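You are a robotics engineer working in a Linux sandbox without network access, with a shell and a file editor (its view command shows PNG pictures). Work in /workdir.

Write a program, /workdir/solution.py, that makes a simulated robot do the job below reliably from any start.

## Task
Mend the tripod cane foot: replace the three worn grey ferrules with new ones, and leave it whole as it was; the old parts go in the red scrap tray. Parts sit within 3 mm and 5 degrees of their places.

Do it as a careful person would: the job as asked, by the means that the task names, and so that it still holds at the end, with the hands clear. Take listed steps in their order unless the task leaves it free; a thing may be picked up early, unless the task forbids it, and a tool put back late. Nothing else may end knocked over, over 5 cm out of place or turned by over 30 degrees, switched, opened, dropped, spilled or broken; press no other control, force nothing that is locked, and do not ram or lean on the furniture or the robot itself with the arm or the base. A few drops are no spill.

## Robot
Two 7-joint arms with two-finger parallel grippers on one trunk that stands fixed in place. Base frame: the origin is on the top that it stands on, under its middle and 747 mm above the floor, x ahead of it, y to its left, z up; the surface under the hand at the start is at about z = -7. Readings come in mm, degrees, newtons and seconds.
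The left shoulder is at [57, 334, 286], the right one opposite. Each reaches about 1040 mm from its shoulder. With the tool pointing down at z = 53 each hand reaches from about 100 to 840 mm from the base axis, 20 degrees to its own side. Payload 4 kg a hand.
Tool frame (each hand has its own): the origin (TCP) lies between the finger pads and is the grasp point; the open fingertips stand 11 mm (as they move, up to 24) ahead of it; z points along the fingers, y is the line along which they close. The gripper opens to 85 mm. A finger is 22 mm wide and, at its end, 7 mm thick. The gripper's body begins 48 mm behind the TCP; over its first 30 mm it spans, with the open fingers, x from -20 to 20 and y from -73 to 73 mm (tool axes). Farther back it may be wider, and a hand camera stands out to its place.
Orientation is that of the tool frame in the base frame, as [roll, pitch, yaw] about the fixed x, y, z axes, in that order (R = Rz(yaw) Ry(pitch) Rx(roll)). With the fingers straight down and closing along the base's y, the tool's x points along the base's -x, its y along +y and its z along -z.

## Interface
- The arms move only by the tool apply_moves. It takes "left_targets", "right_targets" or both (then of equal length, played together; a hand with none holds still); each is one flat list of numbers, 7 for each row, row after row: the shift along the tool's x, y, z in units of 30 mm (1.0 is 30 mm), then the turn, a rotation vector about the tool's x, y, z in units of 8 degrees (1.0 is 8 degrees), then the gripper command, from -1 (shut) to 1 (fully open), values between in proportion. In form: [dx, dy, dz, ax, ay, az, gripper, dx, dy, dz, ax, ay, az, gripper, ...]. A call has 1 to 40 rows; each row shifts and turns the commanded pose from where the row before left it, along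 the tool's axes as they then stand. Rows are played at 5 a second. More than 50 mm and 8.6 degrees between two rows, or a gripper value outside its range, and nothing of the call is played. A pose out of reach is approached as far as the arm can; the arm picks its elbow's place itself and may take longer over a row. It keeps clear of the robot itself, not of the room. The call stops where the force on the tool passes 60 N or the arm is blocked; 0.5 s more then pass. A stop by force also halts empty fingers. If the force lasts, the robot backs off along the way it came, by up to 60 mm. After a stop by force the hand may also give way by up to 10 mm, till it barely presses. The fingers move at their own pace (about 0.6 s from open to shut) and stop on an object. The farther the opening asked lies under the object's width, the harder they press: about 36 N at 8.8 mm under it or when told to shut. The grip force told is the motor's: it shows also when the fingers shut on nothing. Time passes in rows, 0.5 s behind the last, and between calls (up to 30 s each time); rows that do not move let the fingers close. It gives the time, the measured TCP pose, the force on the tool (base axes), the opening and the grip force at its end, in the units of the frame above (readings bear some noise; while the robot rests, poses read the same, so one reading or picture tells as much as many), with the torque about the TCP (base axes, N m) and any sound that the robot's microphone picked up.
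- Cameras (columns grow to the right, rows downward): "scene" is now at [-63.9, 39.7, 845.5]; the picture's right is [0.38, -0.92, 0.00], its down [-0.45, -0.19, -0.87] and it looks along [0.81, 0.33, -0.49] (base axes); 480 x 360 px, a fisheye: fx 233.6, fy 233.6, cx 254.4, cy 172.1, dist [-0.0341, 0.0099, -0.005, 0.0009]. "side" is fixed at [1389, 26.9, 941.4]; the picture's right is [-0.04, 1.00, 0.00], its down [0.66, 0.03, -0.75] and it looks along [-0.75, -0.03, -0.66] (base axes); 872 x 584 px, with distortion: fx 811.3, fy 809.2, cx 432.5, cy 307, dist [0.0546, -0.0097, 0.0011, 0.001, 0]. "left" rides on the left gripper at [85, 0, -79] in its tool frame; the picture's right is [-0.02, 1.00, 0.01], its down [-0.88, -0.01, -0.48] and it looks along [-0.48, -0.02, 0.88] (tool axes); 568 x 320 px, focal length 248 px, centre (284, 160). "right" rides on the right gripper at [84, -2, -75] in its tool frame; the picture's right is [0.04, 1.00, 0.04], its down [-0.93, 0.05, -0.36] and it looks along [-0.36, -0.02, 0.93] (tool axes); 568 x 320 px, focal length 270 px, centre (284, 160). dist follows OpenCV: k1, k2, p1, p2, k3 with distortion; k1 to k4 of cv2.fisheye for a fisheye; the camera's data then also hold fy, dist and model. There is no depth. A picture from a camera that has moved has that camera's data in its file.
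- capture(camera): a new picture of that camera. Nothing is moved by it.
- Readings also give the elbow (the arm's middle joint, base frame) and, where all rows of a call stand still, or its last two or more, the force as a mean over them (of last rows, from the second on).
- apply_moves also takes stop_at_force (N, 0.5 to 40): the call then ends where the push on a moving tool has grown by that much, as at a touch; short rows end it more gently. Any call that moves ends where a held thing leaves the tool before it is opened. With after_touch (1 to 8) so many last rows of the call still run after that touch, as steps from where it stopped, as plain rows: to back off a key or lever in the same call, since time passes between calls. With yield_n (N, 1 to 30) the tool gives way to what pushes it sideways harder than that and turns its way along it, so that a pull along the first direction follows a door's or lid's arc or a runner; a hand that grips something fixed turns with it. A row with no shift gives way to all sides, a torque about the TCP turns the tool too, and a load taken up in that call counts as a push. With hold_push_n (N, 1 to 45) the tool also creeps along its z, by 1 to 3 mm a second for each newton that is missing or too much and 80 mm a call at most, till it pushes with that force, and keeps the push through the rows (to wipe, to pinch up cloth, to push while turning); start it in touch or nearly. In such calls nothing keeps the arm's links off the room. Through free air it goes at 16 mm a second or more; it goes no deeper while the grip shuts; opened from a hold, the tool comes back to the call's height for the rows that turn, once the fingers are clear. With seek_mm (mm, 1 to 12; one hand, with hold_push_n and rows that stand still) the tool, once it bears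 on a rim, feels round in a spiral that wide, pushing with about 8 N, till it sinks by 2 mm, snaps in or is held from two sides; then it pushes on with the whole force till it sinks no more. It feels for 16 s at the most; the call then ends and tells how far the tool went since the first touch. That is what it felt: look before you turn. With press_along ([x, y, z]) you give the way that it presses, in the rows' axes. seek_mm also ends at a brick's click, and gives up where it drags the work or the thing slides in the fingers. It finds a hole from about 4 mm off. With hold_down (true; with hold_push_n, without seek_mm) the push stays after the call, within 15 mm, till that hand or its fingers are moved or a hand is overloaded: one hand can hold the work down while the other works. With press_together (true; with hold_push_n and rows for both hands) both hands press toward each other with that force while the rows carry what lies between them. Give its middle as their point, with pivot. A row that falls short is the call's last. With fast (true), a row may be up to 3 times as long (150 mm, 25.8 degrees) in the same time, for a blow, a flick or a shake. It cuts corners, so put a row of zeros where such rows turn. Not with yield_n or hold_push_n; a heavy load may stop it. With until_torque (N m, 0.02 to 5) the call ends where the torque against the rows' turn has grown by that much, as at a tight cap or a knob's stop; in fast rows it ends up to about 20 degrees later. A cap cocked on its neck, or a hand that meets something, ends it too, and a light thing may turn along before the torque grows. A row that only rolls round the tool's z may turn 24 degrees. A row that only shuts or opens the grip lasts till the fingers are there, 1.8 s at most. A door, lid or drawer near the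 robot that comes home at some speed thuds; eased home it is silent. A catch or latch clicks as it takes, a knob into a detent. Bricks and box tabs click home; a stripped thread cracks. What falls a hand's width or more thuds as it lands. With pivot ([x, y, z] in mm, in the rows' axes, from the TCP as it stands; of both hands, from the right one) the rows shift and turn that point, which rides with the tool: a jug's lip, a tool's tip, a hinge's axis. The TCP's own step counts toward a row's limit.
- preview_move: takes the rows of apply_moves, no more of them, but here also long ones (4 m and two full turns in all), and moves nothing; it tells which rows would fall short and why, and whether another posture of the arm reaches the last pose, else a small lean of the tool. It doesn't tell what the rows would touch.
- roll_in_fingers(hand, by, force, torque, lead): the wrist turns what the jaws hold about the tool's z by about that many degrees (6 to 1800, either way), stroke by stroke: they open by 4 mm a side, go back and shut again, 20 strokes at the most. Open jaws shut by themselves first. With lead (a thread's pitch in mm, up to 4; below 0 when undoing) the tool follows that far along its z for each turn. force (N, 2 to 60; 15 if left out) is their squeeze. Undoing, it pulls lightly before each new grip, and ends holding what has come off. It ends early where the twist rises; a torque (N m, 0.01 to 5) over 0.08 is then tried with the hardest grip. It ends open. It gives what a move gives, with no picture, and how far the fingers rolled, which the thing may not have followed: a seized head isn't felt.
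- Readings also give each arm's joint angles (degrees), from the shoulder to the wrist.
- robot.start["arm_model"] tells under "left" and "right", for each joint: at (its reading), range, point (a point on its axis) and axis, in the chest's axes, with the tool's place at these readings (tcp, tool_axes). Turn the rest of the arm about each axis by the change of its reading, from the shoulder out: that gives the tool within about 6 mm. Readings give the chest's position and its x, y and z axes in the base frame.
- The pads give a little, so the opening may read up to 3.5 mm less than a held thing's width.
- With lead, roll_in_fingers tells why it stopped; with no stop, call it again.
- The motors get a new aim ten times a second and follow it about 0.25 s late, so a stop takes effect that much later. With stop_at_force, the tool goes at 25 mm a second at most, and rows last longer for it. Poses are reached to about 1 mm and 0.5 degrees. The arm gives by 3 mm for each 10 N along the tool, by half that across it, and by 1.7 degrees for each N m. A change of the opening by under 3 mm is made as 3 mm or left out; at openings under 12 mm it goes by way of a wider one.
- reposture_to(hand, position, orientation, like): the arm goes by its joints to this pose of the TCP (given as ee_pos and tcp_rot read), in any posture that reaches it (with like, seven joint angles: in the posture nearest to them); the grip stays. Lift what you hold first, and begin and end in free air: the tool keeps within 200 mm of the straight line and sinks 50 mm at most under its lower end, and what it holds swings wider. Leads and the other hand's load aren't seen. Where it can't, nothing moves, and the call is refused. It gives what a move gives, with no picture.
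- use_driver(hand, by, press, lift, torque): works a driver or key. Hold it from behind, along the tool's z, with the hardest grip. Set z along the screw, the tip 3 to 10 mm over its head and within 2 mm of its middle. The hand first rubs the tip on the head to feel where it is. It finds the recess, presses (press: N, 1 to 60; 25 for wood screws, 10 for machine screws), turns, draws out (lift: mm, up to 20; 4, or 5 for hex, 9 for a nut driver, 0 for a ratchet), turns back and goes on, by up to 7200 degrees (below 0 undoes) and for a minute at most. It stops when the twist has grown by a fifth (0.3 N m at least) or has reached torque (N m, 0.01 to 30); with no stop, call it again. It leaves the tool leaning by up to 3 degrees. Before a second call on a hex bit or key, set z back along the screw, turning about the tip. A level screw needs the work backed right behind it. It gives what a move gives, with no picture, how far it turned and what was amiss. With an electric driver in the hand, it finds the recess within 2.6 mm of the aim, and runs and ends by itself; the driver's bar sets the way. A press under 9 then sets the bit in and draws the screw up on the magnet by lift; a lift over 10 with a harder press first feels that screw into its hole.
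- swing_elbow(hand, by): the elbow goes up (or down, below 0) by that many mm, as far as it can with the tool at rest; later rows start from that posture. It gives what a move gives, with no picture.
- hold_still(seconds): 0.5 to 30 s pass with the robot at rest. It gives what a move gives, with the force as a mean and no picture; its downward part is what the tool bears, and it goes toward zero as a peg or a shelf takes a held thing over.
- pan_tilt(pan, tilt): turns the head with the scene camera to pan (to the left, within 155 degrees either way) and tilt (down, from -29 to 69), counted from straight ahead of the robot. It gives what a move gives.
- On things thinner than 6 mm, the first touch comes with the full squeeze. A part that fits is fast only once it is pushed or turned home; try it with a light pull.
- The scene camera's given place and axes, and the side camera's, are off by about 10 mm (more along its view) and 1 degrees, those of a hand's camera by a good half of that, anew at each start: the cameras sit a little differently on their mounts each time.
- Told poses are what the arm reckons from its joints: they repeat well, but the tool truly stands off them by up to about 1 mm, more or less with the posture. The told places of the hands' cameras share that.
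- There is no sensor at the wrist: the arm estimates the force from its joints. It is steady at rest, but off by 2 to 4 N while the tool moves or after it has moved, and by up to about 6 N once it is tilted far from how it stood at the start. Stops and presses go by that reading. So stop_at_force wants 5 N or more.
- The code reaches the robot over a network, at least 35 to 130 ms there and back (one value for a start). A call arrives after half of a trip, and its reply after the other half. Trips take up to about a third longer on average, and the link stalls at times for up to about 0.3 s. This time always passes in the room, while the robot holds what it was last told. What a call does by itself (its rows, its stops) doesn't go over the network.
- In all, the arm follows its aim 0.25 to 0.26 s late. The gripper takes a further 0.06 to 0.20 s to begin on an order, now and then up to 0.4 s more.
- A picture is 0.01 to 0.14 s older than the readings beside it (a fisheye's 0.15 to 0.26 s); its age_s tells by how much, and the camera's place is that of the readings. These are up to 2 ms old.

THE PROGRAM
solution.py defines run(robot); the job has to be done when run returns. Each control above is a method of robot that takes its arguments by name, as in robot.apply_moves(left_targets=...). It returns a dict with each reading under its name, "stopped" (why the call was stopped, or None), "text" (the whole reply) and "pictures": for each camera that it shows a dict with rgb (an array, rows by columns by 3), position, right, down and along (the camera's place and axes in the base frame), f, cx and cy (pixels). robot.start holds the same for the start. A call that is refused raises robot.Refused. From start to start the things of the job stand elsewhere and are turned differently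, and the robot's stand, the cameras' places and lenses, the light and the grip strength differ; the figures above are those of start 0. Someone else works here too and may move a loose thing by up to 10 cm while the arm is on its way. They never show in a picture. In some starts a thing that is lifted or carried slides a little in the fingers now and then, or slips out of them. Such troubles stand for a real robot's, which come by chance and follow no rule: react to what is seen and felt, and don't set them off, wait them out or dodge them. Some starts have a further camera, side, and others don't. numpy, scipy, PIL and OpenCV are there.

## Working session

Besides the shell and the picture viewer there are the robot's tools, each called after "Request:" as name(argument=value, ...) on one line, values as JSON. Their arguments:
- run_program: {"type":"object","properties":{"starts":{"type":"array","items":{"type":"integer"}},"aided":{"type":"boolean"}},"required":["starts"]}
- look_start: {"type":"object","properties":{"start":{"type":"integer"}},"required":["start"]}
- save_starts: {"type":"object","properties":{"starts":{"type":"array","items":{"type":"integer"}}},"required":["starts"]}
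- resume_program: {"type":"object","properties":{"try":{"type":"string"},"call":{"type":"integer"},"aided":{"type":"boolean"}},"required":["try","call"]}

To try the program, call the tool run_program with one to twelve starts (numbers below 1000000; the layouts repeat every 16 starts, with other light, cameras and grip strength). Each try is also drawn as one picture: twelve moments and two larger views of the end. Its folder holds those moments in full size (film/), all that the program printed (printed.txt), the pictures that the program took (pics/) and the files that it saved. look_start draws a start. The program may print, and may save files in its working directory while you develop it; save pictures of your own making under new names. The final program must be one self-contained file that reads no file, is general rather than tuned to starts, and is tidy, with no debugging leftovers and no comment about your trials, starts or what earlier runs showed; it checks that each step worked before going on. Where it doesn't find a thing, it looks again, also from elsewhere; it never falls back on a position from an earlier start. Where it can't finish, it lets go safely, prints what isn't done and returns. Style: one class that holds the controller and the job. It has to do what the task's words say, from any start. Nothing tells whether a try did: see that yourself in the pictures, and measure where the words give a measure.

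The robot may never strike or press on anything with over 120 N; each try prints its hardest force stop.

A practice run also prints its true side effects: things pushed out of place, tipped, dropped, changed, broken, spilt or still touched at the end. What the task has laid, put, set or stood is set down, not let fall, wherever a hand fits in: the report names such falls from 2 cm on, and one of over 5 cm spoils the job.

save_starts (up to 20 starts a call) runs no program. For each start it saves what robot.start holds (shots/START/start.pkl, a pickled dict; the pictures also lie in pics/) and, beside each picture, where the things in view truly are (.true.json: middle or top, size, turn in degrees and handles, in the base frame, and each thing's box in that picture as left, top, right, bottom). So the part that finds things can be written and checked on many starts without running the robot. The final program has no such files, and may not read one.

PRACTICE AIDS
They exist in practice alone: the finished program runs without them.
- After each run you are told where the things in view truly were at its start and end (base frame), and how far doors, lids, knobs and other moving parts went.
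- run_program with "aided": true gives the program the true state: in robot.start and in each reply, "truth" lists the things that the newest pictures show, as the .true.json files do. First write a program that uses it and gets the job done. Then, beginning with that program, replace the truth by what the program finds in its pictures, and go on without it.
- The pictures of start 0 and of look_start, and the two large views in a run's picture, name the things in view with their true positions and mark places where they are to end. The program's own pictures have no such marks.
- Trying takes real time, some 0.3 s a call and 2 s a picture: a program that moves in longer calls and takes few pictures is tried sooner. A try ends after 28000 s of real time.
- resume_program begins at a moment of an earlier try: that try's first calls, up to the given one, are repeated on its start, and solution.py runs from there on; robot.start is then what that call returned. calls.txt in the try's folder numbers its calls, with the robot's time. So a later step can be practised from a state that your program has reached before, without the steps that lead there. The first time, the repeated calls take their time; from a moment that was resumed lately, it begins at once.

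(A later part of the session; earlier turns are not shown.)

```bash
cd /workdir; cat src/a_head.py src/b_ctrl.py
```

```text
"""Replace the three worn ferrules of a tripod cane foot, using both arms and their hand cameras.

Lengths are in mm, angles in degrees, forces in newtons. A tool pose is (position, rotation matrix).
A ferrule's pose is (middle of its tread, unit axis from its mouth to its tread).
"""
import collections
import contextlib
import itertools
import re

import cv2
import numpy as np
from scipy import ndimage, optimize
from scipy.spatial.distance import cdist
from scipy.spatial.transform import Rotation

UP = np.array([0.0, 0.0, 1.0])
LEVEL = np.array([1.0, 1.0, 0.0])
HANDS = ("left", "right")
OTHER = {"left": "right", "right": "left"}
SIDE = {"left": 1, "right": -1}

# The robot.
SHOULDER = {hand: np.array([57.0, 334.0 * SIDE[hand], 286.0]) for hand in HANDS}
UPPER_ARM, FOREARM, WRIST = 421.0, 314.0, 310.0
SWIVEL = 65.0  # elbows swung out this far leave the shoulder motors most force to pull with
OPEN = 50.0  # of the fingers, to go round a ferrule
FEASIBLE = 60.0  # highest cost of a plan that may be carried out
ATTEMPTS = 9  # at each part of the job

# The work. Depths count down from the tread of a fitted ferrule.
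HEIGHT, HEAD, NECK = 37.0, 17.0, 13.0  # a ferrule's length and its two radii
LEG_CIRCLE, DISC, TUBE, LEG_END = 95.0, 49.0, 8.0, 6.3  # radii
LEG_END_DEPTH, TUBE_DEPTH, DISC_DEPTH, BOARD_DEPTH = 11.0, 64.0, 73.0, 107.0
BOARD_HALF, BOARD_THICKNESS = np.array([150.0, 270.0]), 10.0
# Rings of balls that cover the foot's disc and the block under it: radius, count, depth below the disc, size.
DISC_AND_BLOCK = (14, 4, 15, 17), (33, 12, 15, 17), (45, 24, 4, 7), (55, 4, 16, 13)
PROFILE = ((0, 16), (1.5, 17), (5, 17), (8.5, 16.9), (12, 15.8), (15, 14.9), (18, 14.1), (21, 13.5), (25, 13.3),
           (29, 13.3), (33, 13.2), (36, 13.1), (37, 12.3))  # a ferrule's radius at each depth
LYING = [np.array([0.99 * np.cos(a), 0.99 * np.sin(a), 0.141]) for a in np.radians(range(0, 360, 45))]  # its axes
WORN_SPOT = (4.4, 5.1, 6.0, 6.7, 9.0), (1, -0.6, -0.6, 0, 0)  # radii and shades in the middle of a worn tread
MOUTH = (7.5, 9.0, 12.0), (-1, 1, 1)  # the same for the open end of a grey ferrule
TRAY_HALF, TRAY_RIM, TRAY_FLOOR = np.array([85.0, 60.0]), 30.0, 4.0


class Setback(Exception):
    """A step did not work; the job looks at how things stand and tries again."""


def unit(v):
    return v / np.maximum(np.linalg.norm(v, axis=-1, keepdims=True), 1e-9)


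def dot(a, b):
    return np.sum(a * b, axis=-1)


def over(x):
    return np.maximum(x, 0.0)


def wrap(angle):
    return (angle + 180.0) % 360.0 - 180.0


def azimuth(v):
    return np.degrees(np.arctan2(v[..., 1], v[..., 0]))


def heading(angle):
    a = np.radians(angle)
    return np.stack([np.cos(a), np.sin(a), 0 * a], axis=-1)


def orient(camera_side, lean=0.0, roll=0.0):
    """Tool pointing down with its camera toward an azimuth; a positive lean tips the wrist away from it."""
    return Rotation.from_euler("ZXY", [camera_side, roll, -lean], degrees=True).as_matrix() * [1, -1, -1]


def frame(axis):
    """A rotation that takes z to the axis and keeps y level."""
    return Rotation.from_euler("ZY", [np.arctan2(axis[1], axis[0]), np.arccos(np.clip(axis[2], -1, 1))]).as_matrix()


def align(a, b):
    """The shortest rotation that takes one unit vector to another."""
    normal = np.cross(a, b)
    return Rotation.from_rotvec(unit(normal) * np.arctan2(np.linalg.norm(normal), a @ b)).as_matrix()


def alike(axis):
    """The axes that a ferrule can rest with without being tipped over."""
    return LYING if abs(axis[2]) < 0.6 else [UP * np.sign(axis[2])]


class FerruleSwap:
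    """Leg by leg: pull the worn ferrule off, set it in the tray, slide a new one on and press it home."""

    def __init__(self, robot):
        self.robot = robot
        self.now = robot.start
        self.opening = {hand: robot.start[hand + "_grip_width"] for hand in HANDS}
        self.held = {hand: None for hand in HANDS}  # pose of a carried ferrule in the tool frame
        self.load = self.rest_axes = None  # its kind, and the axes it can be set down with
        self.rest = {}  # for each hand that bears on the foot, its force reading in free air
        self.hub = self.yaw = None  # middle of the three treads, azimuth of the first leg
        self.first_views = []  # pictures of the work as it was found
        self.spot_offset = None  # from the worn spot of a tread to its middle
        self.wears = ["worn"] * 3  # each leg: worn, bare or new
        self.seated = [True] * 3
        self.leg = 0  # the one being worked on
        self.tries = collections.Counter()
        self.tray = None  # middle of its floor, azimuth of its long side
        self.spares, self.scrap = [], []  # loose ferrules, new and worn
        self.bench = None  # middle of the board, azimuth of its short side
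        self.stands, self.wall = [], []  # flat places on the board, balls that cover what stands beside it
        self.aimed, self.failed = [], []  # (hand, position, rotation) of the last aim and of those that failed
        self.mount, self.mount_error = {}, {hand: np.zeros(6) for hand in HANDS}
        for hand in HANDS:
            (p, R), (place, axes) = self.pose(hand), self.told_camera(robot.capture(camera=hand)["pictures"][hand])
            self.mount[hand] = R.T @ (place - p), R.T @ axes

    # ------------------------------------------------------------------ moving

    def pose(self, hand):
        turn = Rotation.from_euler("xyz", self.now[hand + "_tcp_rot"], degrees=True)
        return np.array(self.now[hand + "_ee_pos"], float), turn.as_matrix()

    def force(self, hand):
        return np.array(self.now[hand + "_contact_force"], float) - self.rest.get(hand, 0.0)

    def width(self, hand):
        return self.now[hand + "_grip_width"]

    def carried(self, hand):
        (p, R), (tread, axis) = self.pose(hand), self.held[hand]
        return p + R @ tread, R @ axis

    def listen(self):
        """A ferrule pops as it leaves its seat and snaps as it comes home."""
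        for line in self.now["text"].splitlines():
            if line.startswith("heard"):
                for sound in re.findall("pop|snap", line):
                    self.seated[self.leg] = sound == "snap"

    def path(self, hand, goals, step):
        """Poses from the present one through the goals, turning the way that the last joint allows."""
        def split(p, R, roll):
            normal = np.cross(-UP, R[:, 2])
            swing = unit(normal) * np.arctan2(np.linalg.norm(normal), -R[2, 2])
            side = azimuth(Rotation.from_rotvec(-swing).apply(R[:, 0]))
            return np.r_[p, np.degrees(swing), wrap(side - roll) + roll]

        poses = [self.pose(hand)]
        a = split(*poses[0], -SIDE[hand] * self.now[hand + "_joint angles"][6])
        for p, R in goals:
            b = split(p, R, self.posture(hand, p, R)[3])
            shift, turn = np.linalg.norm((b - a)[:3]), np.linalg.norm((b - a)[3:])
            n = int(np.ceil(max(1, shift / step, turn / min(8, 3 + step / 9))))
            for c in np.linspace(a, b, n + 1)[1:]:
                poses.append((c[:3], Rotation.from_rotvec(c[3:6], degrees=True).as_matrix() @ orient(c[6])))
            a = b
        return poses

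    def rows(self, hand, poses):
        grip = np.clip(self.opening[hand] / 42.5 - 1, -1, 1)
        rows = [np.r_[Ra.T @ (b - a) / 30, Rotation.from_matrix(Ra.T @ Rb).as_rotvec(degrees=True) / 8, grip]
                for (a, Ra), (b, Rb) in zip(poses, poses[1:])]
        return np.concatenate(rows).tolist()

    def play(self, paths, **options):
        """Play the hands' paths together. Returns why they were stopped, if they were."""
        rows = {hand + "_targets": self.rows(hand, poses) for hand, poses in paths.items()}
        for i in range(0, len(next(iter(rows.values()))), 7 * 40):
            self.now = self.robot.apply_moves(**{key: r[i:i + 7 * 40] for key, r in rows.items()}, **options)
            self.listen()
            if self.now["stopped"]:
                break
        return self.now["stopped"]

    def move(self, hand, *goals, step=35.0):
        """Move through free air."""
        stopped = self.play({hand: self.path(hand, goals, step)})
        if stopped:
            raise Setback(stopped)
        if np.linalg.norm(self.pose(hand)[0] - goals[-1][0]) > 8:
            raise Setback(f"the {hand} hand fell short of its goal")

    def feel(self, hand, goal, force=6.0):
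        """Move slowly. Returns whether something was touched on the way."""
        return bool(self.play({hand: self.path(hand, [goal], 2.5)}, stop_at_force=force))

    def nudge(self, shifts):
        """Shift the aims of hands that are under load by a few millimetres."""
        paths = {}
        for hand, shift in shifts.items():
            p, R = self.pose(hand)
            paths[hand] = [(p + shift * part, R) for part in np.linspace(0, 1, 4)]
        return self.play(paths)

    def yield_to(self, hand, push=0.0):
        """The shift that brings a hand's load toward a downward push and nothing sideways."""
        return np.clip((self.force(hand) - push * UP) * [0.15, 0.15, 0.4], -12, 12)

    def unload(self):
        """Ease the hands that bear on the foot until they hardly do."""
        for _ in range(7):
            if all(np.linalg.norm(self.force(hand)) < 5 for hand in self.rest):
                break
            self.nudge({hand: self.yield_to(hand) for hand in self.rest})

    def grip(self, hand, opening):
        self.opening[hand] = opening
        for _ in range(3):
            if not self.play({hand: [self.pose(hand)] * 3}):
                break
        return self.width(hand)

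    def let_go(self, hand, opening):
        self.grip(hand, opening)
        self.held[hand] = None
        self.rest.pop(hand, None)
        self.move(hand, self.backed_off(self.pose(hand), 40), step=15)

    def swivel(self, hand):
        """How far the elbow is swung out from its highest place."""
        p, R = self.pose(hand)
        line = unit(p - WRIST * R[:, 2] - SHOULDER[hand])
        outward, upper = unit(np.cross(UP, line)), self.now[hand + "_elbow"] - SHOULDER[hand]
        return SIDE[hand] * np.degrees(np.arctan2(upper @ outward, upper @ np.cross(line, outward)))

    def settle_elbow(self, hand, slack):
        if self.swivel(hand) > 8 and abs(self.swivel(hand) - SWIVEL) > slack:
            by = self.posture(hand, *self.pose(hand))[0][2] - self.now[hand + "_elbow"][2]
            if abs(by) > 10:
                self.now = self.robot.swing_elbow(hand=hand, by=float(by))

    def clear_height(self):
        return 220.0 if self.hub is None else self.hub[2] + 65

    def backed_off(self, pose, by=None):
        """A pose on the line of approach to another: so far back, or else clear above the work."""
        p, R = pose
        back = unit(UP - R[:, 2])
        return p + back * (over(self.clear_height() - p[2]) / back[2] if by is None else by), R

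    def travel(self, hand, goal):
        """Up, across and down to a pose. Turning draws the elbow in, so wide turns are made in parts."""
        way = [self.backed_off(self.pose(hand)), self.backed_off(goal), goal]
        for _ in range(6):
            poses = self.path(hand, way, 35)
            turned = np.degrees(Rotation.from_matrix([R @ poses[0][1].T for _, R in poses]).magnitude())
            if turned.max() < self.swivel(hand) - 10 or turned.max() < 40:
                break
            self.move(hand, *poses[1:np.argmax(turned >= max(35, self.swivel(hand) - 25)) + 1], step=40)
            self.settle_elbow(hand, 15)
            way[0] = self.pose(hand)
        self.move(hand, *way)
        self.settle_elbow(hand, 22)

    def rest_pose(self, hand):
        return np.array([470.0, 370.0 * SIDE[hand], 270.0]), orient(-20 * SIDE[hand], 20)

    def park(self, hand):
        """Take a hand to its place beside the work, with the elbow out."""
        p, R = self.rest_pose(hand)
        if self.hub is not None and self.swivel(hand) > 8 and np.linalg.norm(self.pose(hand)[0] - p) > 10:
            with contextlib.suppress(Setback):
                self.travel(hand, (p, R))
        angles = self.joint_angles(hand, p, R)
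        if np.linalg.norm(self.pose(hand)[0] - p) > 10 or np.abs(angles - self.now[hand + "_joint angles"]).max() > 70:
            here, turn = self.backed_off(self.pose(hand))
            if here[2] < p[2] - 30:
                self.move(hand, (here, turn), (here * LEVEL + (p[2] - 30) * UP, turn))
            self.now = self.robot.reposture_to(hand=hand, position=p.tolist(), like=angles.tolist(),
                                               orientation=Rotation.from_matrix(R).as_euler("xyz", True).tolist())

    def enter(self, hand, goal):
        """Bring one hand over the work, with the other out of its way."""
        self.park(OTHER[hand])
        self.travel(hand, goal)
```

```bash
cd /workdir; cat src/d_see.py
```

```text
    # ------------------------------------------------------------------ seeing

    @staticmethod
    def told_camera(picture):
        return np.array(picture["position"], float), np.array([picture[k] for k in ("right", "down", "along")]).T

    def camera(self, view):
        """Place and axes of a picture's camera, corrected for how it really sits on its bracket."""
        place, axes = self.told_camera(view)
        error = self.mount_error[view["hand"]]
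        return place + axes @ error[:3], axes @ Rotation.from_rotvec(error[3:], degrees=True).as_matrix()

    def project(self, view, points):
        place, axes = self.camera(view)
        q = (points - place) @ axes
        return q[..., :2] / np.maximum(q[..., 2:], 1.0) * view["f"] + [view["cx"], view["cy"]]

    def sample(self, view, points):
        """The colours seen toward a 2-D array of points, and which of them are in plain view."""
        at = self.project(view, points).astype(np.float32)
        return cv2.remap(view["rgb"], at, None, cv2.INTER_LINEAR), cv2.remap(view["free"], at, None, 0) > 0

    @staticmethod
    def grid(middle, reach, pitch):
        x, y = np.meshgrid(*[np.arange(-reach, reach + pitch / 2, pitch)] * 2, indexing="ij")
        return middle + np.dstack([x, y, 0 * x])

    def see(self, hand):
        """A picture from a hand's camera, with a mask of what its fingers and their load leave free."""
        view = dict(self.robot.capture(camera=hand)["pictures"][hand], hand=hand, pose=self.pose(hand))
        view["rgb"] = cv2.GaussianBlur(np.asarray(view["rgb"], np.float32), (0, 0), 0.6)
        view["free"] = np.pad(np.ones(np.subtract(view["rgb"].shape[:2], 4), np.uint8), 2)
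        p, R = self.pose(hand)
        y, tip, hulls = self.width(hand) / 2, self.fingertip(self.width(hand)) + 2, []
        for side, part in itertools.product((-1, 1), ([(y - 1, tip), (y + 10, tip), (y - 1, -20), (y + 19, -15)],
                                                      [(y - 1, -18), (y + 32, -14), (78, -58), (8, -58)])):
            corners = np.array([(x, side * b, z) for b, z in part for x in ((-12, 12) if z > 0 else (-19, 19))])
            hulls.append(p + corners @ R.T)
        return self.masked(view, hulls, [] if self.held[hand] is None else [self.carried(hand)])

    def masked(self, view, hulls, ferrules):
        """The picture without what these convex bodies and ferrules cover."""
        free = view["free"].copy()
        for hull in hulls + [points + 2 * normals for points, normals in (self.outline(view, f) for f in ferrules)]:
            cv2.fillConvexPoly(free, cv2.convexHull(np.rint(self.project(view, hull)).astype(np.int32)), 0)
        return dict(view, free=free)

    def past_foot(self, view):
        """The picture without the foot, which hides what lies below it."""
        ball = (TUBE + 1.5) * unit(np.array(list(itertools.product((-1, 0, 1), repeat=3))))
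        hulls = [self.hub - DISC_DEPTH * UP + (DISC + 1.5) * heading(range(0, 360, 15))]
        for leg in range(3):
            knee = self.tread(leg) - TUBE_DEPTH * UP
            for end in (self.hub - TUBE_DEPTH * UP, self.tread(leg) - LEG_END_DEPTH * UP):
                hulls.append(np.r_[knee + ball, end + ball])
        return self.masked(view, hulls, [(self.tread(leg), UP) for leg in range(3) if self.wears[leg] != "bare"])

    def changes(self, view):
        """The picture redrawn dark where it differs from the first one that was taken from its place."""
        place, axes = self.camera(view)
        row, column = np.indices(view["free"].shape)
        rays = np.dstack([column - view["cx"], row - view["cy"], np.full(row.shape, view["f"])]) @ axes.T
        before, free = self.sample(view["before"], place + 330 * unit(rays))
        change = np.log((view["rgb"] + 10) / (before + 10))
        free &= view["free"] > 0
        change -= np.median(change[free], axis=0)
        shade = np.minimum(2 * abs(change.mean(axis=2)), 0.45)  # counts less than hue, since shadows change it too
        odd = np.maximum(shade, 12 * cv2.GaussianBlur(change, (0, 0), 0.8).std(axis=2))
        return dict(view, rgb=np.dstack([200 * np.exp(-np.tanh(odd) * 1.5)] * 3), free=free.astype(np.uint8))

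    def view_pose(self, hand, point, distance, R):
        """The tool pose that shows a point in the middle of the picture's free part."""
        place, axes = self.mount[hand]
        ahead = unit(unit(24 * UP - place) + unit(axes @ [0, -0.6, 1]))
        return point - R @ (place + distance * ahead), R

    def look(self, hand, point, distance, turn=0.0, lean=20.0):
        """Take a picture of a point, with the tool as near to that turn and lean as the arm likes."""
        side = azimuth(point - SHOULDER[hand]) - 15 * SIDE[hand] + turn
        choices = []
        for aside, more in itertools.product(range(-45, 46, 15), range(-20, 31, 5)):
            p, R = self.view_pose(hand, point, distance, orient(side + aside, lean + more))
            p += over(self.clear_height() - p[2]) * UP
            choices.append((self.strain(hand, p, R) + abs(aside) / 5 + abs(more) / 2, (p, R)))
        self.enter(hand, min(choices, key=lambda choice: choice[0])[1])
        return self.see(hand)

    def look_again(self, view):
        self.enter(view["hand"], view["pose"])
        return dict(self.see(view["hand"]), before=view)

    def spots(self, view, middle, reach, pitch, rings=WORN_SPOT):
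        """Where a round pattern shows at the height of `middle`, best first."""
        ground = self.grid(middle, reach, pitch)
        colours, free = self.sample(view, ground)
        pattern = np.interp(np.linalg.norm(self.grid(0, rings[0][-1], pitch), axis=2), *rings).astype(np.float32)
        pattern = cv2.GaussianBlur(pattern, (0, 0), 0.9 * np.linalg.norm(view["position"] - middle) / view["f"] / pitch)
        match = np.pad(cv2.matchTemplate(colours.mean(axis=2), pattern, cv2.TM_CCOEFF_NORMED), len(pattern) // 2)
        free = ndimage.minimum_filter(free, len(pattern) * 3 // 4)
        found = []
        for i, j in np.argwhere((match == ndimage.maximum_filter(match, len(pattern))) & (match > 0.68) & free):
            lines = match[i - 1:i + 2, j], match[i, j - 1:j + 2]
            finer = [(c - a) / max(4 * b - 2 * a - 2 * c, 1e-6) for a, b, c in lines]
            found.append((match[i, j], ground[i, j] + pitch * np.r_[finer, 0]))
        return [spot for _, spot in sorted(found, key=lambda pair: -pair[0])[:15]]

    def three_spots(self, view, middle, reach):
        """The three worn treads of the foot, in counter-clockwise order from the one nearest the robot."""
        for trio in itertools.combinations(self.spots(view, middle, reach, 1.0), 3):
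            sides = np.linalg.norm(trio - np.roll(trio, 1, axis=0), axis=1) / (LEG_CIRCLE * 3 ** 0.5)
            if abs(sides.mean() - 1) < 0.14 and np.ptp(sides) < 0.05:
                trio = sorted(trio, key=lambda spot: azimuth(spot - np.mean(trio, axis=0)))
                return np.roll(trio, -np.argmin([spot[0] for spot in trio]), axis=0)
        return None

    def calibrate(self, views):
        """Find the foot and the cameras' true seats together, from the worn spots in many pictures."""
        marks = []
        for view in views:
            found = {leg: self.spots(view, self.tread(leg), 36, 0.5) for leg in range(3)}
            legs = [leg for leg in found if found[leg]]
            if len(legs) > 1:
                marks.append((view, legs, self.project(view, np.array([found[leg][0] for leg in legs]))))
        if any(sum(view["hand"] == hand for view, _, _ in marks) < 3 for hand in HANDS):
            raise Setback("the worn ferrules were not seen from enough sides")

        def misfit(x):
            self.hub, self.yaw = x[:3], x[3]
            self.mount_error = {"left": x[4:10], "right": x[10:16]}
            off = [x[4:16] / np.tile(np.repeat([5.0, 0.7], 3), 2), x[16:] / 0.4]
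            for (view, legs, pixels), sway in zip(marks, x[16:].reshape(-1, 3)):
                off.append((self.project(view, sway + [self.tread(leg) for leg in legs]) - pixels).ravel() / 0.2)
            return np.concatenate(off)

        first = np.r_[self.hub, self.yaw, np.zeros(12 + 3 * len(marks))]
        off = misfit(optimize.least_squares(misfit, first, loss="soft_l1", f_scale=2.0).x)
        if np.median(abs(off)) > 2:
            raise Setback("the pictures of the foot do not agree")
        treads = [self.fit(views, (self.tread(leg), UP), "worn", (2, 2, 0, 0, 0, 0), 2.5)[0][0] for leg in range(3)]
        self.spot_offset = np.mean(treads, axis=0) - self.hub
        self.hub = self.hub + self.spot_offset

    def outline(self, view, pose):
        """Points on a ferrule's outline as a picture shows it, and the directions leading out of it."""
        depth, radius = np.array(PROFILE).T[:, :, None, None]
        skin = pose[0] + (radius * heading(np.arange(0, 360, 3)) - depth * UP).reshape(-1, 3) @ frame(pose[1]).T
        rays = unit(skin - self.camera(view)[0])
        flat = rays @ frame(unit(rays.mean(axis=0)))
        sector = azimuth(flat) // 7.5
        order = np.lexsort((flat[:, 2], sector))
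        outermost = order[np.unique(sector[order], return_index=True)[1]]
        rays = rays[outermost]
        return skin[outermost], unit(np.cross(np.roll(rays, -2, axis=0) - np.roll(rays, 2, axis=0), rays))

    def edges(self, view, points, normals, reach, dark):
        """How far out from each outline point the picture's edge lies, its contrast, and whether it is in view."""
        pixel = np.linalg.norm(points[0] - view["position"]) / view["f"]
        steps = np.arange(-reach - 2 * pixel, reach + 2.1 * pixel, pixel / 4)
        colours, free = self.sample(view, points[:, None] + steps[:, None] * normals[:, None])
        rise = ndimage.gaussian_filter1d(colours, 3, axis=1, order=1) * 12
        rise = rise.mean(axis=2) if dark else np.linalg.norm(rise, axis=2) / 3 ** 0.5
        inside = np.roll(colours.mean(axis=2), 7, axis=1) + 15
        peak = (rise == ndimage.maximum_filter1d(rise, 5, axis=1)) & (abs(steps) <= reach)
        contrast = peak * rise / (inside if dark else colours.mean(axis=2) / 2 + 8)
        at = np.argmax(np.tanh(contrast / 0.3) * (1 - 0.4 * abs(steps) / reach), axis=1)
        return steps[at], contrast[np.arange(len(at)), at], free[np.arange(len(at)), at]

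    def fit(self, views, pose, kind, slack=(10, 10, 0, 0, 0, 0), reach=8.0):
        """Move a pose, by about its slack along and about x, y and z, until its outline lies on edges.

        Returns it with the share of its visible outline that then does."""
        (tread, axis), slack, change = pose, np.array(slack, float), np.zeros(6)
        for reach in np.geomspace(reach, 1.5, 5):
            rows, offs, weights = [], [], []
            for view in views:
                points, normals = self.outline(view, pose)
                off, contrast, free = self.edges(view, points, normals, reach, kind == "new")
                rows.append(np.c_[normals, np.radians(np.cross(points - self.middle(pose), normals))][free] * slack)
                offs.append(off[free])
                weights.append(np.clip(contrast[free] / 0.12 - 0.6, 0, 1))
            rows, offs, weights = map(np.concatenate, (rows, offs, weights))
            step = np.zeros(6)
            for _ in range(4):
                trust = weights / (1 + ((offs - rows @ step) * 4 / reach) ** 2) / (reach / 2) ** 2
                step = np.linalg.solve(rows.T * trust @ rows + np.eye(6), rows.T @ (trust * offs) - change)
            change += step
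            turned = Rotation.from_rotvec(change[3:] * slack[3:], degrees=True).apply(axis)
            pose = tread + change[:3] * slack[:3] + HEIGHT / 2 * (turned - axis), turned
        return pose, weights @ (abs(offs - rows @ step) < 1.0) / max(len(offs), 20 if len(views) == 1 else 110)

    def best_fit(self, views, guesses, kind):
        """The best fit from many guesses, stopping early where it is plainly right or hopeless."""
        best = None, -1.0
        for tried, guess in enumerate(guesses):
            best = max(best, self.fit(views, guess, kind, (10, 10, 6, 0, 0, 25), 10), key=lambda fit: fit[1])
            if best[1] > 0.85 or (tried > 1 and best[1] < 0.15):
                break
        return best

    def blobs(self, views, middle, reach):
        """Places at the height of `middle` where something dark of a ferrule's size shows, best first."""
        ground = self.grid(middle, reach + 40, 2.0)
        total, count = np.zeros((2, *ground.shape[:2]))
        core = cv2.getStructuringElement(cv2.MORPH_ELLIPSE, (9, 9))
        for view in views:
            colours, free = self.sample(view, ground)
            if free.any():
                shade = np.where(free, colours.mean(axis=2), np.median(colours[free]))
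                darker = np.log((cv2.medianBlur(shade.astype(np.uint8), 45) + 10.0) / (shade + 10))
                total += free * cv2.erode(np.where(free, np.tanh(over(darker)), 1), core)
                count += free
        score = cv2.GaussianBlur(total / np.maximum(count, 1 + (len(views) > 1)), (0, 0), 2)
        score *= np.linalg.norm(ground - middle, axis=2) <= reach
        peaks = (score == ndimage.maximum_filter(score, 13)) & (score > 0.2)
        return list(ground[peaks][np.argsort(-score[peaks])][:10])

    def kind_of(self, views, ferrule):
        """Whether a ferrule is black or grey beside the rest of the pictures."""
        shades = []
        for view in views:
            inside = np.linspace(self.middle(ferrule), self.outline(view, ferrule)[0], 9)[1:-2]
            colours, free = self.sample(view, inside)
            if free.mean() > 0.1:
                shades.append(np.percentile(colours[free], 85) / np.percentile(view["rgb"][::4, ::4], 75))
        return shades and ("new" if np.median(shades) < 0.45 else "worn")

    def red(self, view, points):
        """Which points look red, and which are in plain view."""
        colours, free = self.sample(view, points)
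        colours /= np.percentile(view["rgb"][::4, ::4], 75)
        return free & (colours[..., 0] > 1.45 * colours[..., 1:].mean(axis=2) + 0.03), free

    def find_tray(self, view, slack=9.0):
        """Take the tray's place from a picture. Returns whether it shows the tray whole."""
        ground = self.grid(self.hub + (TRAY_RIM - BOARD_DEPTH) * UP, 420, 2.0)
        red, _ = self.red(view, ground)
        patches, n = ndimage.label(ndimage.binary_dilation(ndimage.binary_opening(red), iterations=9))
        for patch in range(1, n + 1):
            middle, size, angle = cv2.minAreaRect(ground[red & (patches == patch)][:, :2].astype(np.float32))
            if np.abs(sorted(size)[::-1] - 2 * TRAY_HALF).max() < slack:
                self.tray = np.r_[middle, self.board() + TRAY_FLOOR], angle + 90 * (size[0] < size[1])
                return True
        return False

    def treads(self, views, kind, middle, reach):
        """The treads of a kind that the pictures agree on at the height of `middle`."""
        if kind == "worn":
            spots = [(view, spot + self.spot_offset) for view in views for spot in self.spots(view, middle, reach, 0.7)]
            spots = [at for view, at in spots if self.fit([view], (at, UP), kind, (1, 1, 0, 0, 0, 0), 2)[1] > 0.35]
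            return [at for at in spots if np.sum(np.linalg.norm(spots - at, axis=1) < 3) >= min(len(views), 2)]
        fits = [self.fit(views, (blob + 8 * UP, UP), kind, (10, 10, 1, 0, 0, 0))
                for blob in self.blobs(views, middle - 8 * UP, reach)]
        return [pose[0] for pose, share in fits if share > 0.55 and self.kind_of(views, pose) == kind]

    def locate_foot(self, views, expected=None):
        """Take the foot's place from the ferrules that it wears. Returns the kind seen on each leg.

        Ferrules in the tray can line up as if they were on it, so the most legs and then the least shift win."""
        marks = [(tread, kind) for kind in ("worn", "new")
                 for tread in self.treads(views, kind, self.hub, LEG_CIRCLE + 120)]
        choices = []
        for (a, _), (b, _) in itertools.permutations(marks, 2):
            turn = wrap(3 * (azimuth(b - a) - 150 - self.yaw)) / 3
            if abs(np.linalg.norm(b - a) - LEG_CIRCLE * 3 ** 0.5) < 4 and abs(turn) < 25:
                hub = (a + b) / 2 + np.cross(UP, unit(b - a)) * LEG_CIRCLE / 2
                places = hub + LEG_CIRCLE * heading(self.yaw + turn + 120 * np.arange(3))
                seen = [(leg, tread, kind) for leg in range(3) for tread, kind in marks
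                        if np.linalg.norm(places[leg] - tread) < 4 and (expected is None or kind == expected[leg])]
                count = len({leg for leg, _, _ in seen})
                if count > 1:
                    choices.append(((count, -np.linalg.norm(hub - self.hub) - abs(turn)), seen))
        if not choices:
            return {}
        legs, treads, kinds = zip(*max(choices, key=lambda choice: choice[0])[1])
        spokes = LEG_CIRCLE * self.spoke(np.array(legs))
        spread = treads - np.mean(treads, axis=0)
        self.yaw += np.degrees(np.arctan2(np.cross(spokes, spread)[:, 2].sum(), dot(spokes, spread).sum()))
        self.hub = self.hub + LEVEL * np.mean(treads - self.tread(np.array(legs)), axis=0)
        return dict(zip(legs, kinds))

    def leg_end(self, view, leg):
        """Where the round, chamfered end of a bare leg shows near its place, if it does."""
        ground = self.grid(self.tread(leg) - LEG_END_DEPTH * UP, 13, 0.25)
        colours, free = self.sample(view, ground)
        slope = np.stack(np.gradient(cv2.GaussianBlur(np.log(colours + 10), (0, 0), 2), axis=(0, 1)), axis=-1)
        score = np.zeros((33, 33))
        for x, y, _ in heading(np.arange(0, 360, 7.5)):
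            edge = np.linalg.norm(slope @ [x, y], axis=2) - np.linalg.norm(slope @ [y, -x], axis=2)
            for radius in (LEG_END, TUBE):
                i, j = round(36 + 4 * radius * x), round(36 + 4 * radius * y)
                score += np.tanh(over(edge * free)[i:i + 33, j:j + 33] / 0.05) / 48
        return ground[36:-36, 36:-36].reshape(-1, 3)[np.argmax(score)] if score.max() > 0.78 else None

    def refind(self, view, ferrule, kind):
        """A ferrule's exact pose, from a close picture."""
        view = view if self.is_on_leg(ferrule) else self.past_foot(view)
        if kind == "worn" and ferrule[1][2] > 0.9:
            poses = [(tread, UP) for tread in self.treads([view], kind, ferrule[0], 24)]
        elif kind == "worn" and ferrule[1][2] < -0.9:
            poses = [(mouth - HEIGHT * UP, -UP) for mouth in self.spots(view, ferrule[0] + HEIGHT * UP, 26, 0.5, MOUTH)]
        else:
            pose, share = self.fit([view], ferrule, kind, (8, 8, 0, 0, 0, 10), 8 if kind == "new" else 4)
            poses = [pose] if share > (0.5 if kind == "new" else 0.25) and self.kind_of([view], pose) == kind else []
        if not poses:
            raise Setback(f"a {kind} ferrule is not where it was")
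        return poses[0]

    def in_hand(self, hand):
        """Make sure that the ferrule is still held, and see how a new one sits."""
        (p, R), pose, held = self.pose(hand), self.carried(hand), self.held[hand]
        self.held[hand] = None
        there = self.width(hand) > NECK
        if self.load == "new":
            view = self.see(hand)
            pose, share = self.fit([view], pose, "new", (1.5, 1.5, 1.5, 3, 3, 3), 6)
            there = share > 0.4 and self.kind_of([view], pose) == "new"
            held = R.T @ (pose[0] - p), R.T @ pose[1]
        if not there:
            raise Setback(f"a {self.load} ferrule is no longer in the fingers")
        self.held[hand] = held

    def standing_worn(self, views):
        """The loose worn ferrules whose treads or mouths two or more pictures show at one place."""
        choices, found, ends = [], [], ((WORN_SPOT, UP), (MOUTH, -UP))
        for floor, (rings, axis) in itertools.product((TRAY_FLOOR, 0, -BOARD_THICKNESS), ends):
            middle = self.hub + (floor + HEIGHT - BOARD_DEPTH) * UP
            spots = np.reshape([spot for view in views for spot in self.spots(view, middle, 400, 1.0, rings)], (-1, 3))
            for spot in spots:
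                near = over(1 - np.linalg.norm(spots - spot, axis=1) / 7)
                if near.sum() > 1.3 and self.is_in_tray(spot) == (floor > 0):
                    top = near @ spots / near.sum() + self.spot_offset * (rings is WORN_SPOT)
                    choices.append((near.sum(), self.resting(top - HEIGHT * UP, axis)))
        for _, pose in sorted(choices, key=lambda choice: -choice[0]):
            if self.apart(self.middle(pose), found) and self.kind_of(views, pose) == "worn":
                if self.fit(views, pose, "worn", (1, 1, 0, 0, 0, 0), 2)[1] > 0.3:
                    found.append(pose)
        return found

    def apart(self, point, ferrules):
        return all(np.linalg.norm(point - self.middle(ferrule)) > 22 for ferrule in ferrules)

    def loose(self, views, kind, count):
        """Up to so many ferrules of a kind that stand or lie about. Grey ones on their sides show up as changes."""
        if not count:
            return []
        views = [self.past_foot(view) for view in views]
        if kind == "new":
            found, dark, least = [], views, 0.5
            guesses = [(0, axis) for axis in (UP, -UP, *LYING)]
        else:
            found, views = self.standing_worn(views), [view for view in views if "before" in view]
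            dark, least = [self.changes(view) for view in views], 0.38
            guesses = list(itertools.product([0, *9 * heading(range(0, 360, 60))], LYING))
        fits = []
        for blob in self.blobs(dark, self.hub + (HEAD - BOARD_DEPTH) * UP, 480):
            if len(found) + sum(share > 0.7 for _, share in fits) < count and self.apart(blob, found):
                poses = [(blob + aside + HEIGHT / 2 * axis, axis) for aside, axis in guesses]
                pose, share = self.best_fit(views, poses, kind)
                if share > least and self.kind_of(views, pose) == kind and abs(self.middle(pose)[2] - blob[2]) < 20:
                    fits.append((pose, share))
        for pose, _ in sorted(fits, key=lambda fit: -fit[1]):
            if self.apart(self.middle(pose), found):
                found.append(pose)
        return found[:count]

    def tray_shows(self, view):
        """Whether a close picture shows red inside the tray's rim and none around it."""
        ring = [(a, b) for a, b in itertools.product(np.linspace(-1, 1, 15), repeat=2) if max(abs(a), abs(b)) == 1]
        points = [[self.in_tray(*(TRAY_HALF + margin) * at) for at in ring] for margin in (-6, 25)]
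        red, free = self.red(view, np.array(points) + (TRAY_RIM - TRAY_FLOOR) * UP)
        return red[0].sum() > 0.7 * free[0].sum() and red[1].sum() <= 0.12 * free[1].sum()
```

```bash
cd /workdir; cat src/e_job.py
```

```text
    # ------------------------------------------------------------------ the job

    def survey(self):
        """Find the foot, then go round it with both cameras."""
        self.hub = None
        for (x, y), hand in itertools.product(((520, 0), (520, 160), (520, -160), (380, 0), (660, 0)), HANDS):
            middle = np.array([x, y, BOARD_DEPTH + BOARD_THICKNESS / 2])
            trio = self.three_spots(self.look(hand, middle, 400), middle, 300)
            if trio is not None:
                self.hub = trio.mean(axis=0)
                self.yaw = azimuth(trio[0] - self.hub)
                views = [self.look(side, self.hub, 280, turn, lean) for side in (hand, OTHER[hand])
                         for turn, lean in ((-70, 20), (0, 15), (0, 50), (70, 20))]
                self.calibrate(views)
                self.first_views = views
                return
        raise Setback("no foot with three worn ferrules was seen")

    def look_at_foot(self, hand):
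        for distance, turn in ((300, 0), (340, 50)):
            if self.locate_foot([self.look(hand, self.hub, distance, turn)], self.wears):
                return
        raise Setback("the cane foot is not where it was")

    def look_at_tray(self, hand):
        for distance, turn in ((270, 0), (350, 0), (420, 40)):
            view = self.look(hand, self.tray[0] + TRAY_RIM * UP, distance, turn, 25)
            if self.find_tray(view):
                self.scrap += [(tread, UP) for tread in self.treads([view], "worn", self.tray[0] + HEIGHT * UP, 100)]
                return
        raise Setback("the tray is not where it was")

    def look_around(self):
        """Take pictures of the work, a few at a time and from ever farther afield."""
        self.opening = dict.fromkeys(HANDS, 85)
        if self.first_views:
            for numbers in ((1, 2, 5, 6), (4, 7, 0, 3)):
                yield [self.look_again(self.first_views[n]) for n in numbers]
        else:
            self.survey()
            yield self.first_views
        for hand, (x, y) in zip(itertools.cycle(HANDS), ((0, 190), (0, -190), (-200, 40), (200, -40), (0, 370))):
            point = self.hub + [x, y, -BOARD_DEPTH]
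            yield [self.look(hand, point, 370, turn, lean) for turn, lean in ((-40, 15), (40, 40))]

    def take_stock(self):
        """See where the foot, the tray and all six ferrules are, looking on while any is missing."""
        views, worn_by, self.spares, self.scrap = [], {}, [], []
        for more in self.look_around():
            views += more
            worn_by = self.locate_foot(views)
            if not any(self.find_tray(view, slack) for slack in (5, 10, 25) for view in views):
                worn_by = {}
            if worn_by:
                self.wears = [worn_by.get(leg, "bare") for leg in range(3)]
                for kind, lot in (("new", self.spares), ("worn", self.scrap)):
                    if len(lot) + self.wears.count(kind) != 3:
                        lot[:] = self.loose(views, kind, 3 - self.wears.count(kind))
                if len(worn_by) + len(self.spares + self.scrap) == 6:
                    break
        if not worn_by:
            raise Setback("the cane foot or the tray was not found")
        if not self.stands:
            self.lay_out()

    def commit(self, cost, hand, pose, what):
        if cost > FEASIBLE:
            raise Setback(f"no hand can get at {what}")
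        self.aimed = [(hand, *pose)]

    def team_up(self, leg, pulling):
        """Take a fresh look at the foot and share a leg's work between the hands."""
        self.look_at_foot(OTHER[self.plan_pair(leg, pulling)[1]])
        cost, hand, held, R, hold = self.plan_pair(leg, pulling)
        self.commit(cost, hand, (self.tread(leg) - R @ held[0], R), "a leg")
        return hand, held, R, OTHER[hand], hold

    def aim_at(self, hand, ferrule, held, R, kind):
        """Close in on a ferrule with open fingers, looking on the way. Returns the pose that puts `held` onto it."""
        self.opening[hand] = OPEN
        for go, back in ((self.travel, None), (self.move, 45)):
            go(hand, self.backed_off((ferrule[0] - R @ held[0], R), back))
            ferrule = self.refind(self.see(hand), ferrule, kind)
            R = align(R @ held[1], ferrule[1]) @ R
        return ferrule[0] - R @ held[0], R

    def reach_round(self, hand, grasp):
        """Go the last of the way to a grasp gently."""
        self.move(hand, self.backed_off(grasp, 33))
        if self.feel(hand, grasp, 8):
            raise Setback("the fingers met something on their way in")
        self.move(hand, grasp)

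    def bear_on(self, hand, pose):
        """Set the shut fingertips down on something."""
        self.move(hand, (pose[0] + 14 * UP, pose[1]))
        free = self.force(hand)
        if not self.feel(hand, (pose[0] - 10 * UP, pose[1])):
            raise Setback("the fingertips found nothing to press on")
        self.rest[hand] = free

    def shove(self, ferrule, kind):
        """Push a ferrule out of a place where the fingers do not fit round it."""
        cost, hand, (p, R), stroke = self.plan_shove(ferrule)
        self.commit(cost, hand, (p, R), f"a {kind} ferrule even to push it")
        self.opening[hand] = 0
        self.enter(hand, self.backed_off((p, R), 45))
        self.reach_round(hand, (p, R))
        self.feel(hand, (p + stroke, R), 8)
        self.move(hand, (self.pose(hand)[0] - 8 * unit(stroke), R), step=8)

    def pick_up(self, ferrule, kind, plan):
        """Lift a loose ferrule, a new one so lightly that its mouth stays round. Returns the hand that has it."""
        cost, hand, lean, grasp = plan
        if cost > FEASIBLE:
            self.shove(ferrule, kind)
        self.commit(cost, hand, grasp, f"a {kind} ferrule where it lay")
        held = self.hold(lean, ferrule)
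        self.park(OTHER[hand])
        self.reach_round(hand, self.aim_at(hand, ferrule, held, grasp[1], kind))
        self.grip(hand, 0 if kind == "worn" else 2 * (HEAD if ferrule[1][2] > -0.7 else NECK) - 3.5)
        self.held[hand], self.load, self.rest_axes = held, kind, alike(ferrule[1])
        for lot in (self.spares, self.scrap):
            lot[:] = [other for other in lot if other is not ferrule]
        self.move(hand, self.backed_off(self.pose(hand), 60), step=15)
        self.in_hand(hand)
        return hand

    def set_down(self, hand, places):
        """Lower the carried ferrule onto one of the places until it rests there."""
        cost, (p, R), place = self.best(hand, self.held[hand], places)
        self.commit(cost, hand, (p, R), "a place to set a ferrule down")
        self.enter(hand, self.backed_off((p, R), 55))
        if self.is_in_tray(self.middle(place)) and not self.tray_shows(self.see(hand)):
            raise Setback("the tray is not where it was")
        self.move(hand, (p + 40 * UP, R), step=15)
        self.feel(hand, (p - 14 * UP, R), 5)
        (self.spares if self.load == "new" else self.scrap).append(place)
        if self.pose(hand)[0][2] > p[2] + 12:
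            raise Setback("the place for setting a ferrule down is taken")
        self.let_go(hand, 46)

    def discard(self, hand):
        """Set a worn ferrule into the tray, or on the board for a new grasp if this one cannot get there."""
        self.in_hand(hand)
        places = self.tray_places(self.rest_axes)
        if self.best(hand, self.held[hand], places)[0] > FEASIBLE:
            places = self.bench_places(self.rest_axes)
        self.set_down(hand, places)

    def pull_off(self, leg):
        """One hand holds the leg, the other draws its ferrule off. Returns that hand."""
        hand, held, R, helper, hold = self.team_up(leg, pulling=True)
        self.opening[helper] = 34
        self.enter(helper, self.backed_off(hold, 33))
        self.reach_round(helper, hold)
        self.rest[helper] = self.force(helper)
        if abs(self.grip(helper, 0) - 2 * TUBE) > 3:
            raise Setback("the leg is not between the fingers")
        self.reach_round(hand, self.aim_at(hand, (self.tread(leg), UP), held, R, "worn"))
        self.settle_elbow(hand, 15)
        self.rest[hand] = self.force(hand)
        if self.grip(hand, 0) < NECK:
            raise Setback("the worn ferrule is not between the fingers")
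        start, anchor = self.pose(hand)[0], self.pose(helper)[0]
        for _ in range(16):
            stopped = self.nudge({hand: self.yield_to(hand) * LEVEL + 3.5 * UP,
                                  helper: anchor - self.pose(helper)[0] - 2.5 * UP})
            risen = (self.pose(hand)[0] - start - self.pose(helper)[0] + anchor)[2]
            if risen > 12 and abs(self.force(hand)[2]) < 8 and self.width(hand) > NECK:
                self.seated[leg] = False
            if stopped or not self.seated[leg] or self.force(hand)[2] < -54 or self.width(hand) < NECK:
                break
        if self.seated[leg] or self.width(hand) < NECK:
            raise Setback("the worn ferrule did not come off")
        self.wears[leg] = "bare"
        self.held[hand], self.load, self.rest_axes = held, "worn", [UP]
        del self.rest[hand]
        self.unload()
        self.move(hand, (self.pose(hand)[0] * LEVEL + (start[2] + 45) * UP, R), step=8)
        self.move(hand, self.backed_off(self.pose(hand), 50))
        self.let_go(helper, 34)
        return hand

    def fetch_spare(self, leg):
        """Pick up a new ferrule for a leg, first standing one on its mouth if need be. Returns the hand that has it."""
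        handy = max(LYING, key=lambda axis: axis @ (self.hub - self.tray[0]))  # lying so, it is easily tipped up
        for _ in range(4):
            choices = []
            for spare in self.spares:
                goals = [[(self.tread(leg), UP)]] + [self.bench_places([axis], spare[0]) for axis in (UP, handy)]
                for rank in (0, 1) if spare[1][2] > 0.9 else (1, 2):
                    plan = self.plan_carry(spare, goals[rank])
                    choices.append(((plan[0] > FEASIBLE, plan[0] + FEASIBLE * rank), spare, plan, goals[rank]))
                    if plan[0] <= FEASIBLE:
                        break
            _, spare, plan, places = min(choices, key=lambda choice: choice[0])
            if self.is_on_leg(places[0]):
                self.look_at_foot(plan[1])
                return self.pick_up(spare, "new", plan)
            self.set_down(self.pick_up(spare, "new", plan), places)
        raise Setback("a new ferrule could not be stood on its mouth")

    def slide_on(self, hand, leg):
        """Lower the carried ferrule over a leg's end, trying a little to each side where it meets the rim."""
        def above(tread, height):
            turn = align(R @ self.held[hand][1], UP) @ R
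            return tread + height * UP - turn @ self.held[hand][0], turn

        cost, (p, R), _ = self.best(hand, self.held[hand], [(self.tread(leg), UP)])
        self.commit(cost, hand, (p, R), "the bare leg")
        self.travel(hand, self.backed_off(self.view_pose(hand, self.tread(leg), 170, R)))
        end = self.leg_end(self.see(hand), leg)
        if end is None:
            self.look_at_foot(hand)
            self.travel(hand, above(self.tread(leg), 65))
        target = self.tread(leg) if end is None else end + LEG_END_DEPTH * UP
        for aside in [0, *2.5 * heading(range(0, 360, 60)), *5 * heading(range(0, 360, 36))]:
            self.move(hand, above(target + aside, 34), step=15)
            self.in_hand(hand)
            self.move(hand, above(target + aside, 30))
            any(self.feel(hand, above(target + aside, height)) for height in (22, 14, 1))
            if self.carried(hand)[0][2] < target[2] + 9 and self.width(hand) > 2 * HEAD - 2:
                self.wears[leg] = "new"
                self.let_go(hand, OPEN)
                return
            self.move(hand, above(target + aside, 34), step=10)
        raise Setback("the new ferrule did not find the leg")

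    def press_home(self, leg):
        """One hand keeps the foot from tipping, the other pushes the ferrule until it snaps or bears all the push."""
        hand, tip, R, helper, hold = self.team_up(leg, pulling=False)
        self.opening[helper] = 0
        self.enter(helper, self.backed_off(hold, 30))
        self.bear_on(helper, hold)
        self.nudge({helper: self.yield_to(helper, 20)})
        pose = self.aim_at(hand, (self.tread(leg), UP), tip, R, "new")
        self.grip(hand, 0)
        self.bear_on(hand, pose)
        for _ in range(20):
            push = self.force(hand)[2]
            if push > 52 and self.pose(hand)[0][2] < pose[0][2] + 3:
                self.seated[leg] = True
            if self.seated[leg] or push > 52 or self.pose(hand)[0][2] < pose[0][2] - 9:
                break
            if self.nudge({hand: self.yield_to(hand) * LEVEL - 3.5 * UP,
                           helper: self.yield_to(helper, np.clip(push + 8, 20, 48))}):
                break
        self.withdraw()
        if not self.seated[leg]:
            raise Setback("the new ferrule did not snap home")

    def withdraw(self):
        """Take the hands off the foot, the upper one first."""
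        self.unload()
        for hand in sorted(self.rest, key=lambda hand: -self.pose(hand)[0][2]):
            self.let_go(hand, self.width(hand) + 17 if self.width(hand) > 5 else 0)
            if self.rest:
                self.park(hand)

    def clear_away(self):
        """Leave the work safely: let go of the foot, set down what is carried and take both hands aside."""
        for hand in HANDS:
            if self.held[hand] is not None:
                p, R = self.pose(hand)
                with contextlib.suppress(Setback):
                    self.move(hand, (p + 40 * UP, R), step=10)
                    self.in_hand(hand)
            if self.rest and hand not in self.rest:
                self.park(hand)
        self.withdraw()
        for hand in HANDS:
            if self.held[hand] is not None and self.load == "worn":
                self.look_at_tray(hand)
                self.discard(hand)
            elif self.held[hand] is not None:
                self.set_down(hand, self.bench_places(self.rest_axes))
        for hand in HANDS:
            self.park(hand)

    def finish(self):
        """Clear away; if that keeps failing, lower what is still carried where it is until it rests."""
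        for last_resort in (False, False, True, True):
            with contextlib.suppress(Setback, self.robot.Refused):
                for hand in HANDS:
                    if last_resort and self.held[hand] is not None:
                        p, R = self.pose(hand)
                        self.feel(hand, (p * LEVEL + self.board() * UP, R), 5)
                        self.let_go(hand, OPEN)
                self.clear_away()
                return

    def strays(self):
        return [ferrule for ferrule in self.scrap if not self.is_in_tray(self.middle(ferrule))]

    def teetering(self):
        """The spares that stand so far over the board's edge that the jolt of a pull could topple them."""
        return [spare for spare in self.spares if abs(self.inset(spare)) < 6]

    def undone(self):
        open_legs = sum(wears != "new" or not seated for wears, seated in zip(self.wears, self.seated))
        missing = 3 - len(self.scrap) + len(self.strays())
        return ([f"{open_legs} of the legs lack a new ferrule that is pressed home"] * (open_legs > 0)
                + [f"{missing} of the worn ferrules are not in the scrap tray"] * (missing > 0))

    def mend(self, leg):
        self.leg = leg
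        if self.wears[leg] == "worn":
            self.discard(self.pull_off(leg))
        if self.wears[leg] == "bare":
            self.seated[leg] = False
            self.slide_on(self.fetch_spare(leg), leg)
        if not self.seated[leg]:
            self.press_home(leg)

    def tidy(self, stray):
        self.discard(self.pick_up(stray, "worn", self.plan_carry(stray, self.tray_places(alike(stray[1])))))

    def secure(self, spare):
        places = self.bench_places(alike(spare[1]), spare[0])
        self.set_down(self.pick_up(spare, "new", self.plan_carry(spare, places)), places)

    def next_part(self):
        """The part of the job to do now, if any is left. Only one leg is bare at a time; what keeps failing waits."""
        parts = ["secure"] * bool(self.teetering()) + ["tidy"] * bool(self.strays())
        parts += [leg for leg in range(3) if self.wears[leg] == "new" and not self.seated[leg]]
        if self.spares:
            parts += [leg for leg in range(3) if self.wears[leg] == ("bare" if "bare" in self.wears else "worn")]
        parts = [part for part in parts if self.tries[part] < ATTEMPTS]
        return min(parts, key=lambda part: self.tries[part] // 3, default=None)

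    def work(self):
        while (part := self.next_part()) is not None:
            self.tries[part] += 1
            self.tries["look"] = 0
            if part == "secure":
                self.secure(self.teetering()[0])
            elif part == "tidy":
                self.tidy(self.strays()[0])
            else:
                self.mend(part)

    def run(self):
        while self.tries["look"] < 3:
            try:
                self.tries["look"] += 1
                self.clear_away()
                self.take_stock()
                if not self.undone():
                    break
                self.work()
            except (Setback, self.robot.Refused) as why:
                print("Setback:", why)
                self.failed, self.aimed = self.failed + self.aimed, []
        self.finish()
        if self.undone():
            print("Not done:", "; ".join(self.undone()))
        else:
            print("Done: the new ferrules are fitted and the worn ones are in the scrap tray.")


def run(robot):
    FerruleSwap(robot).run()
```

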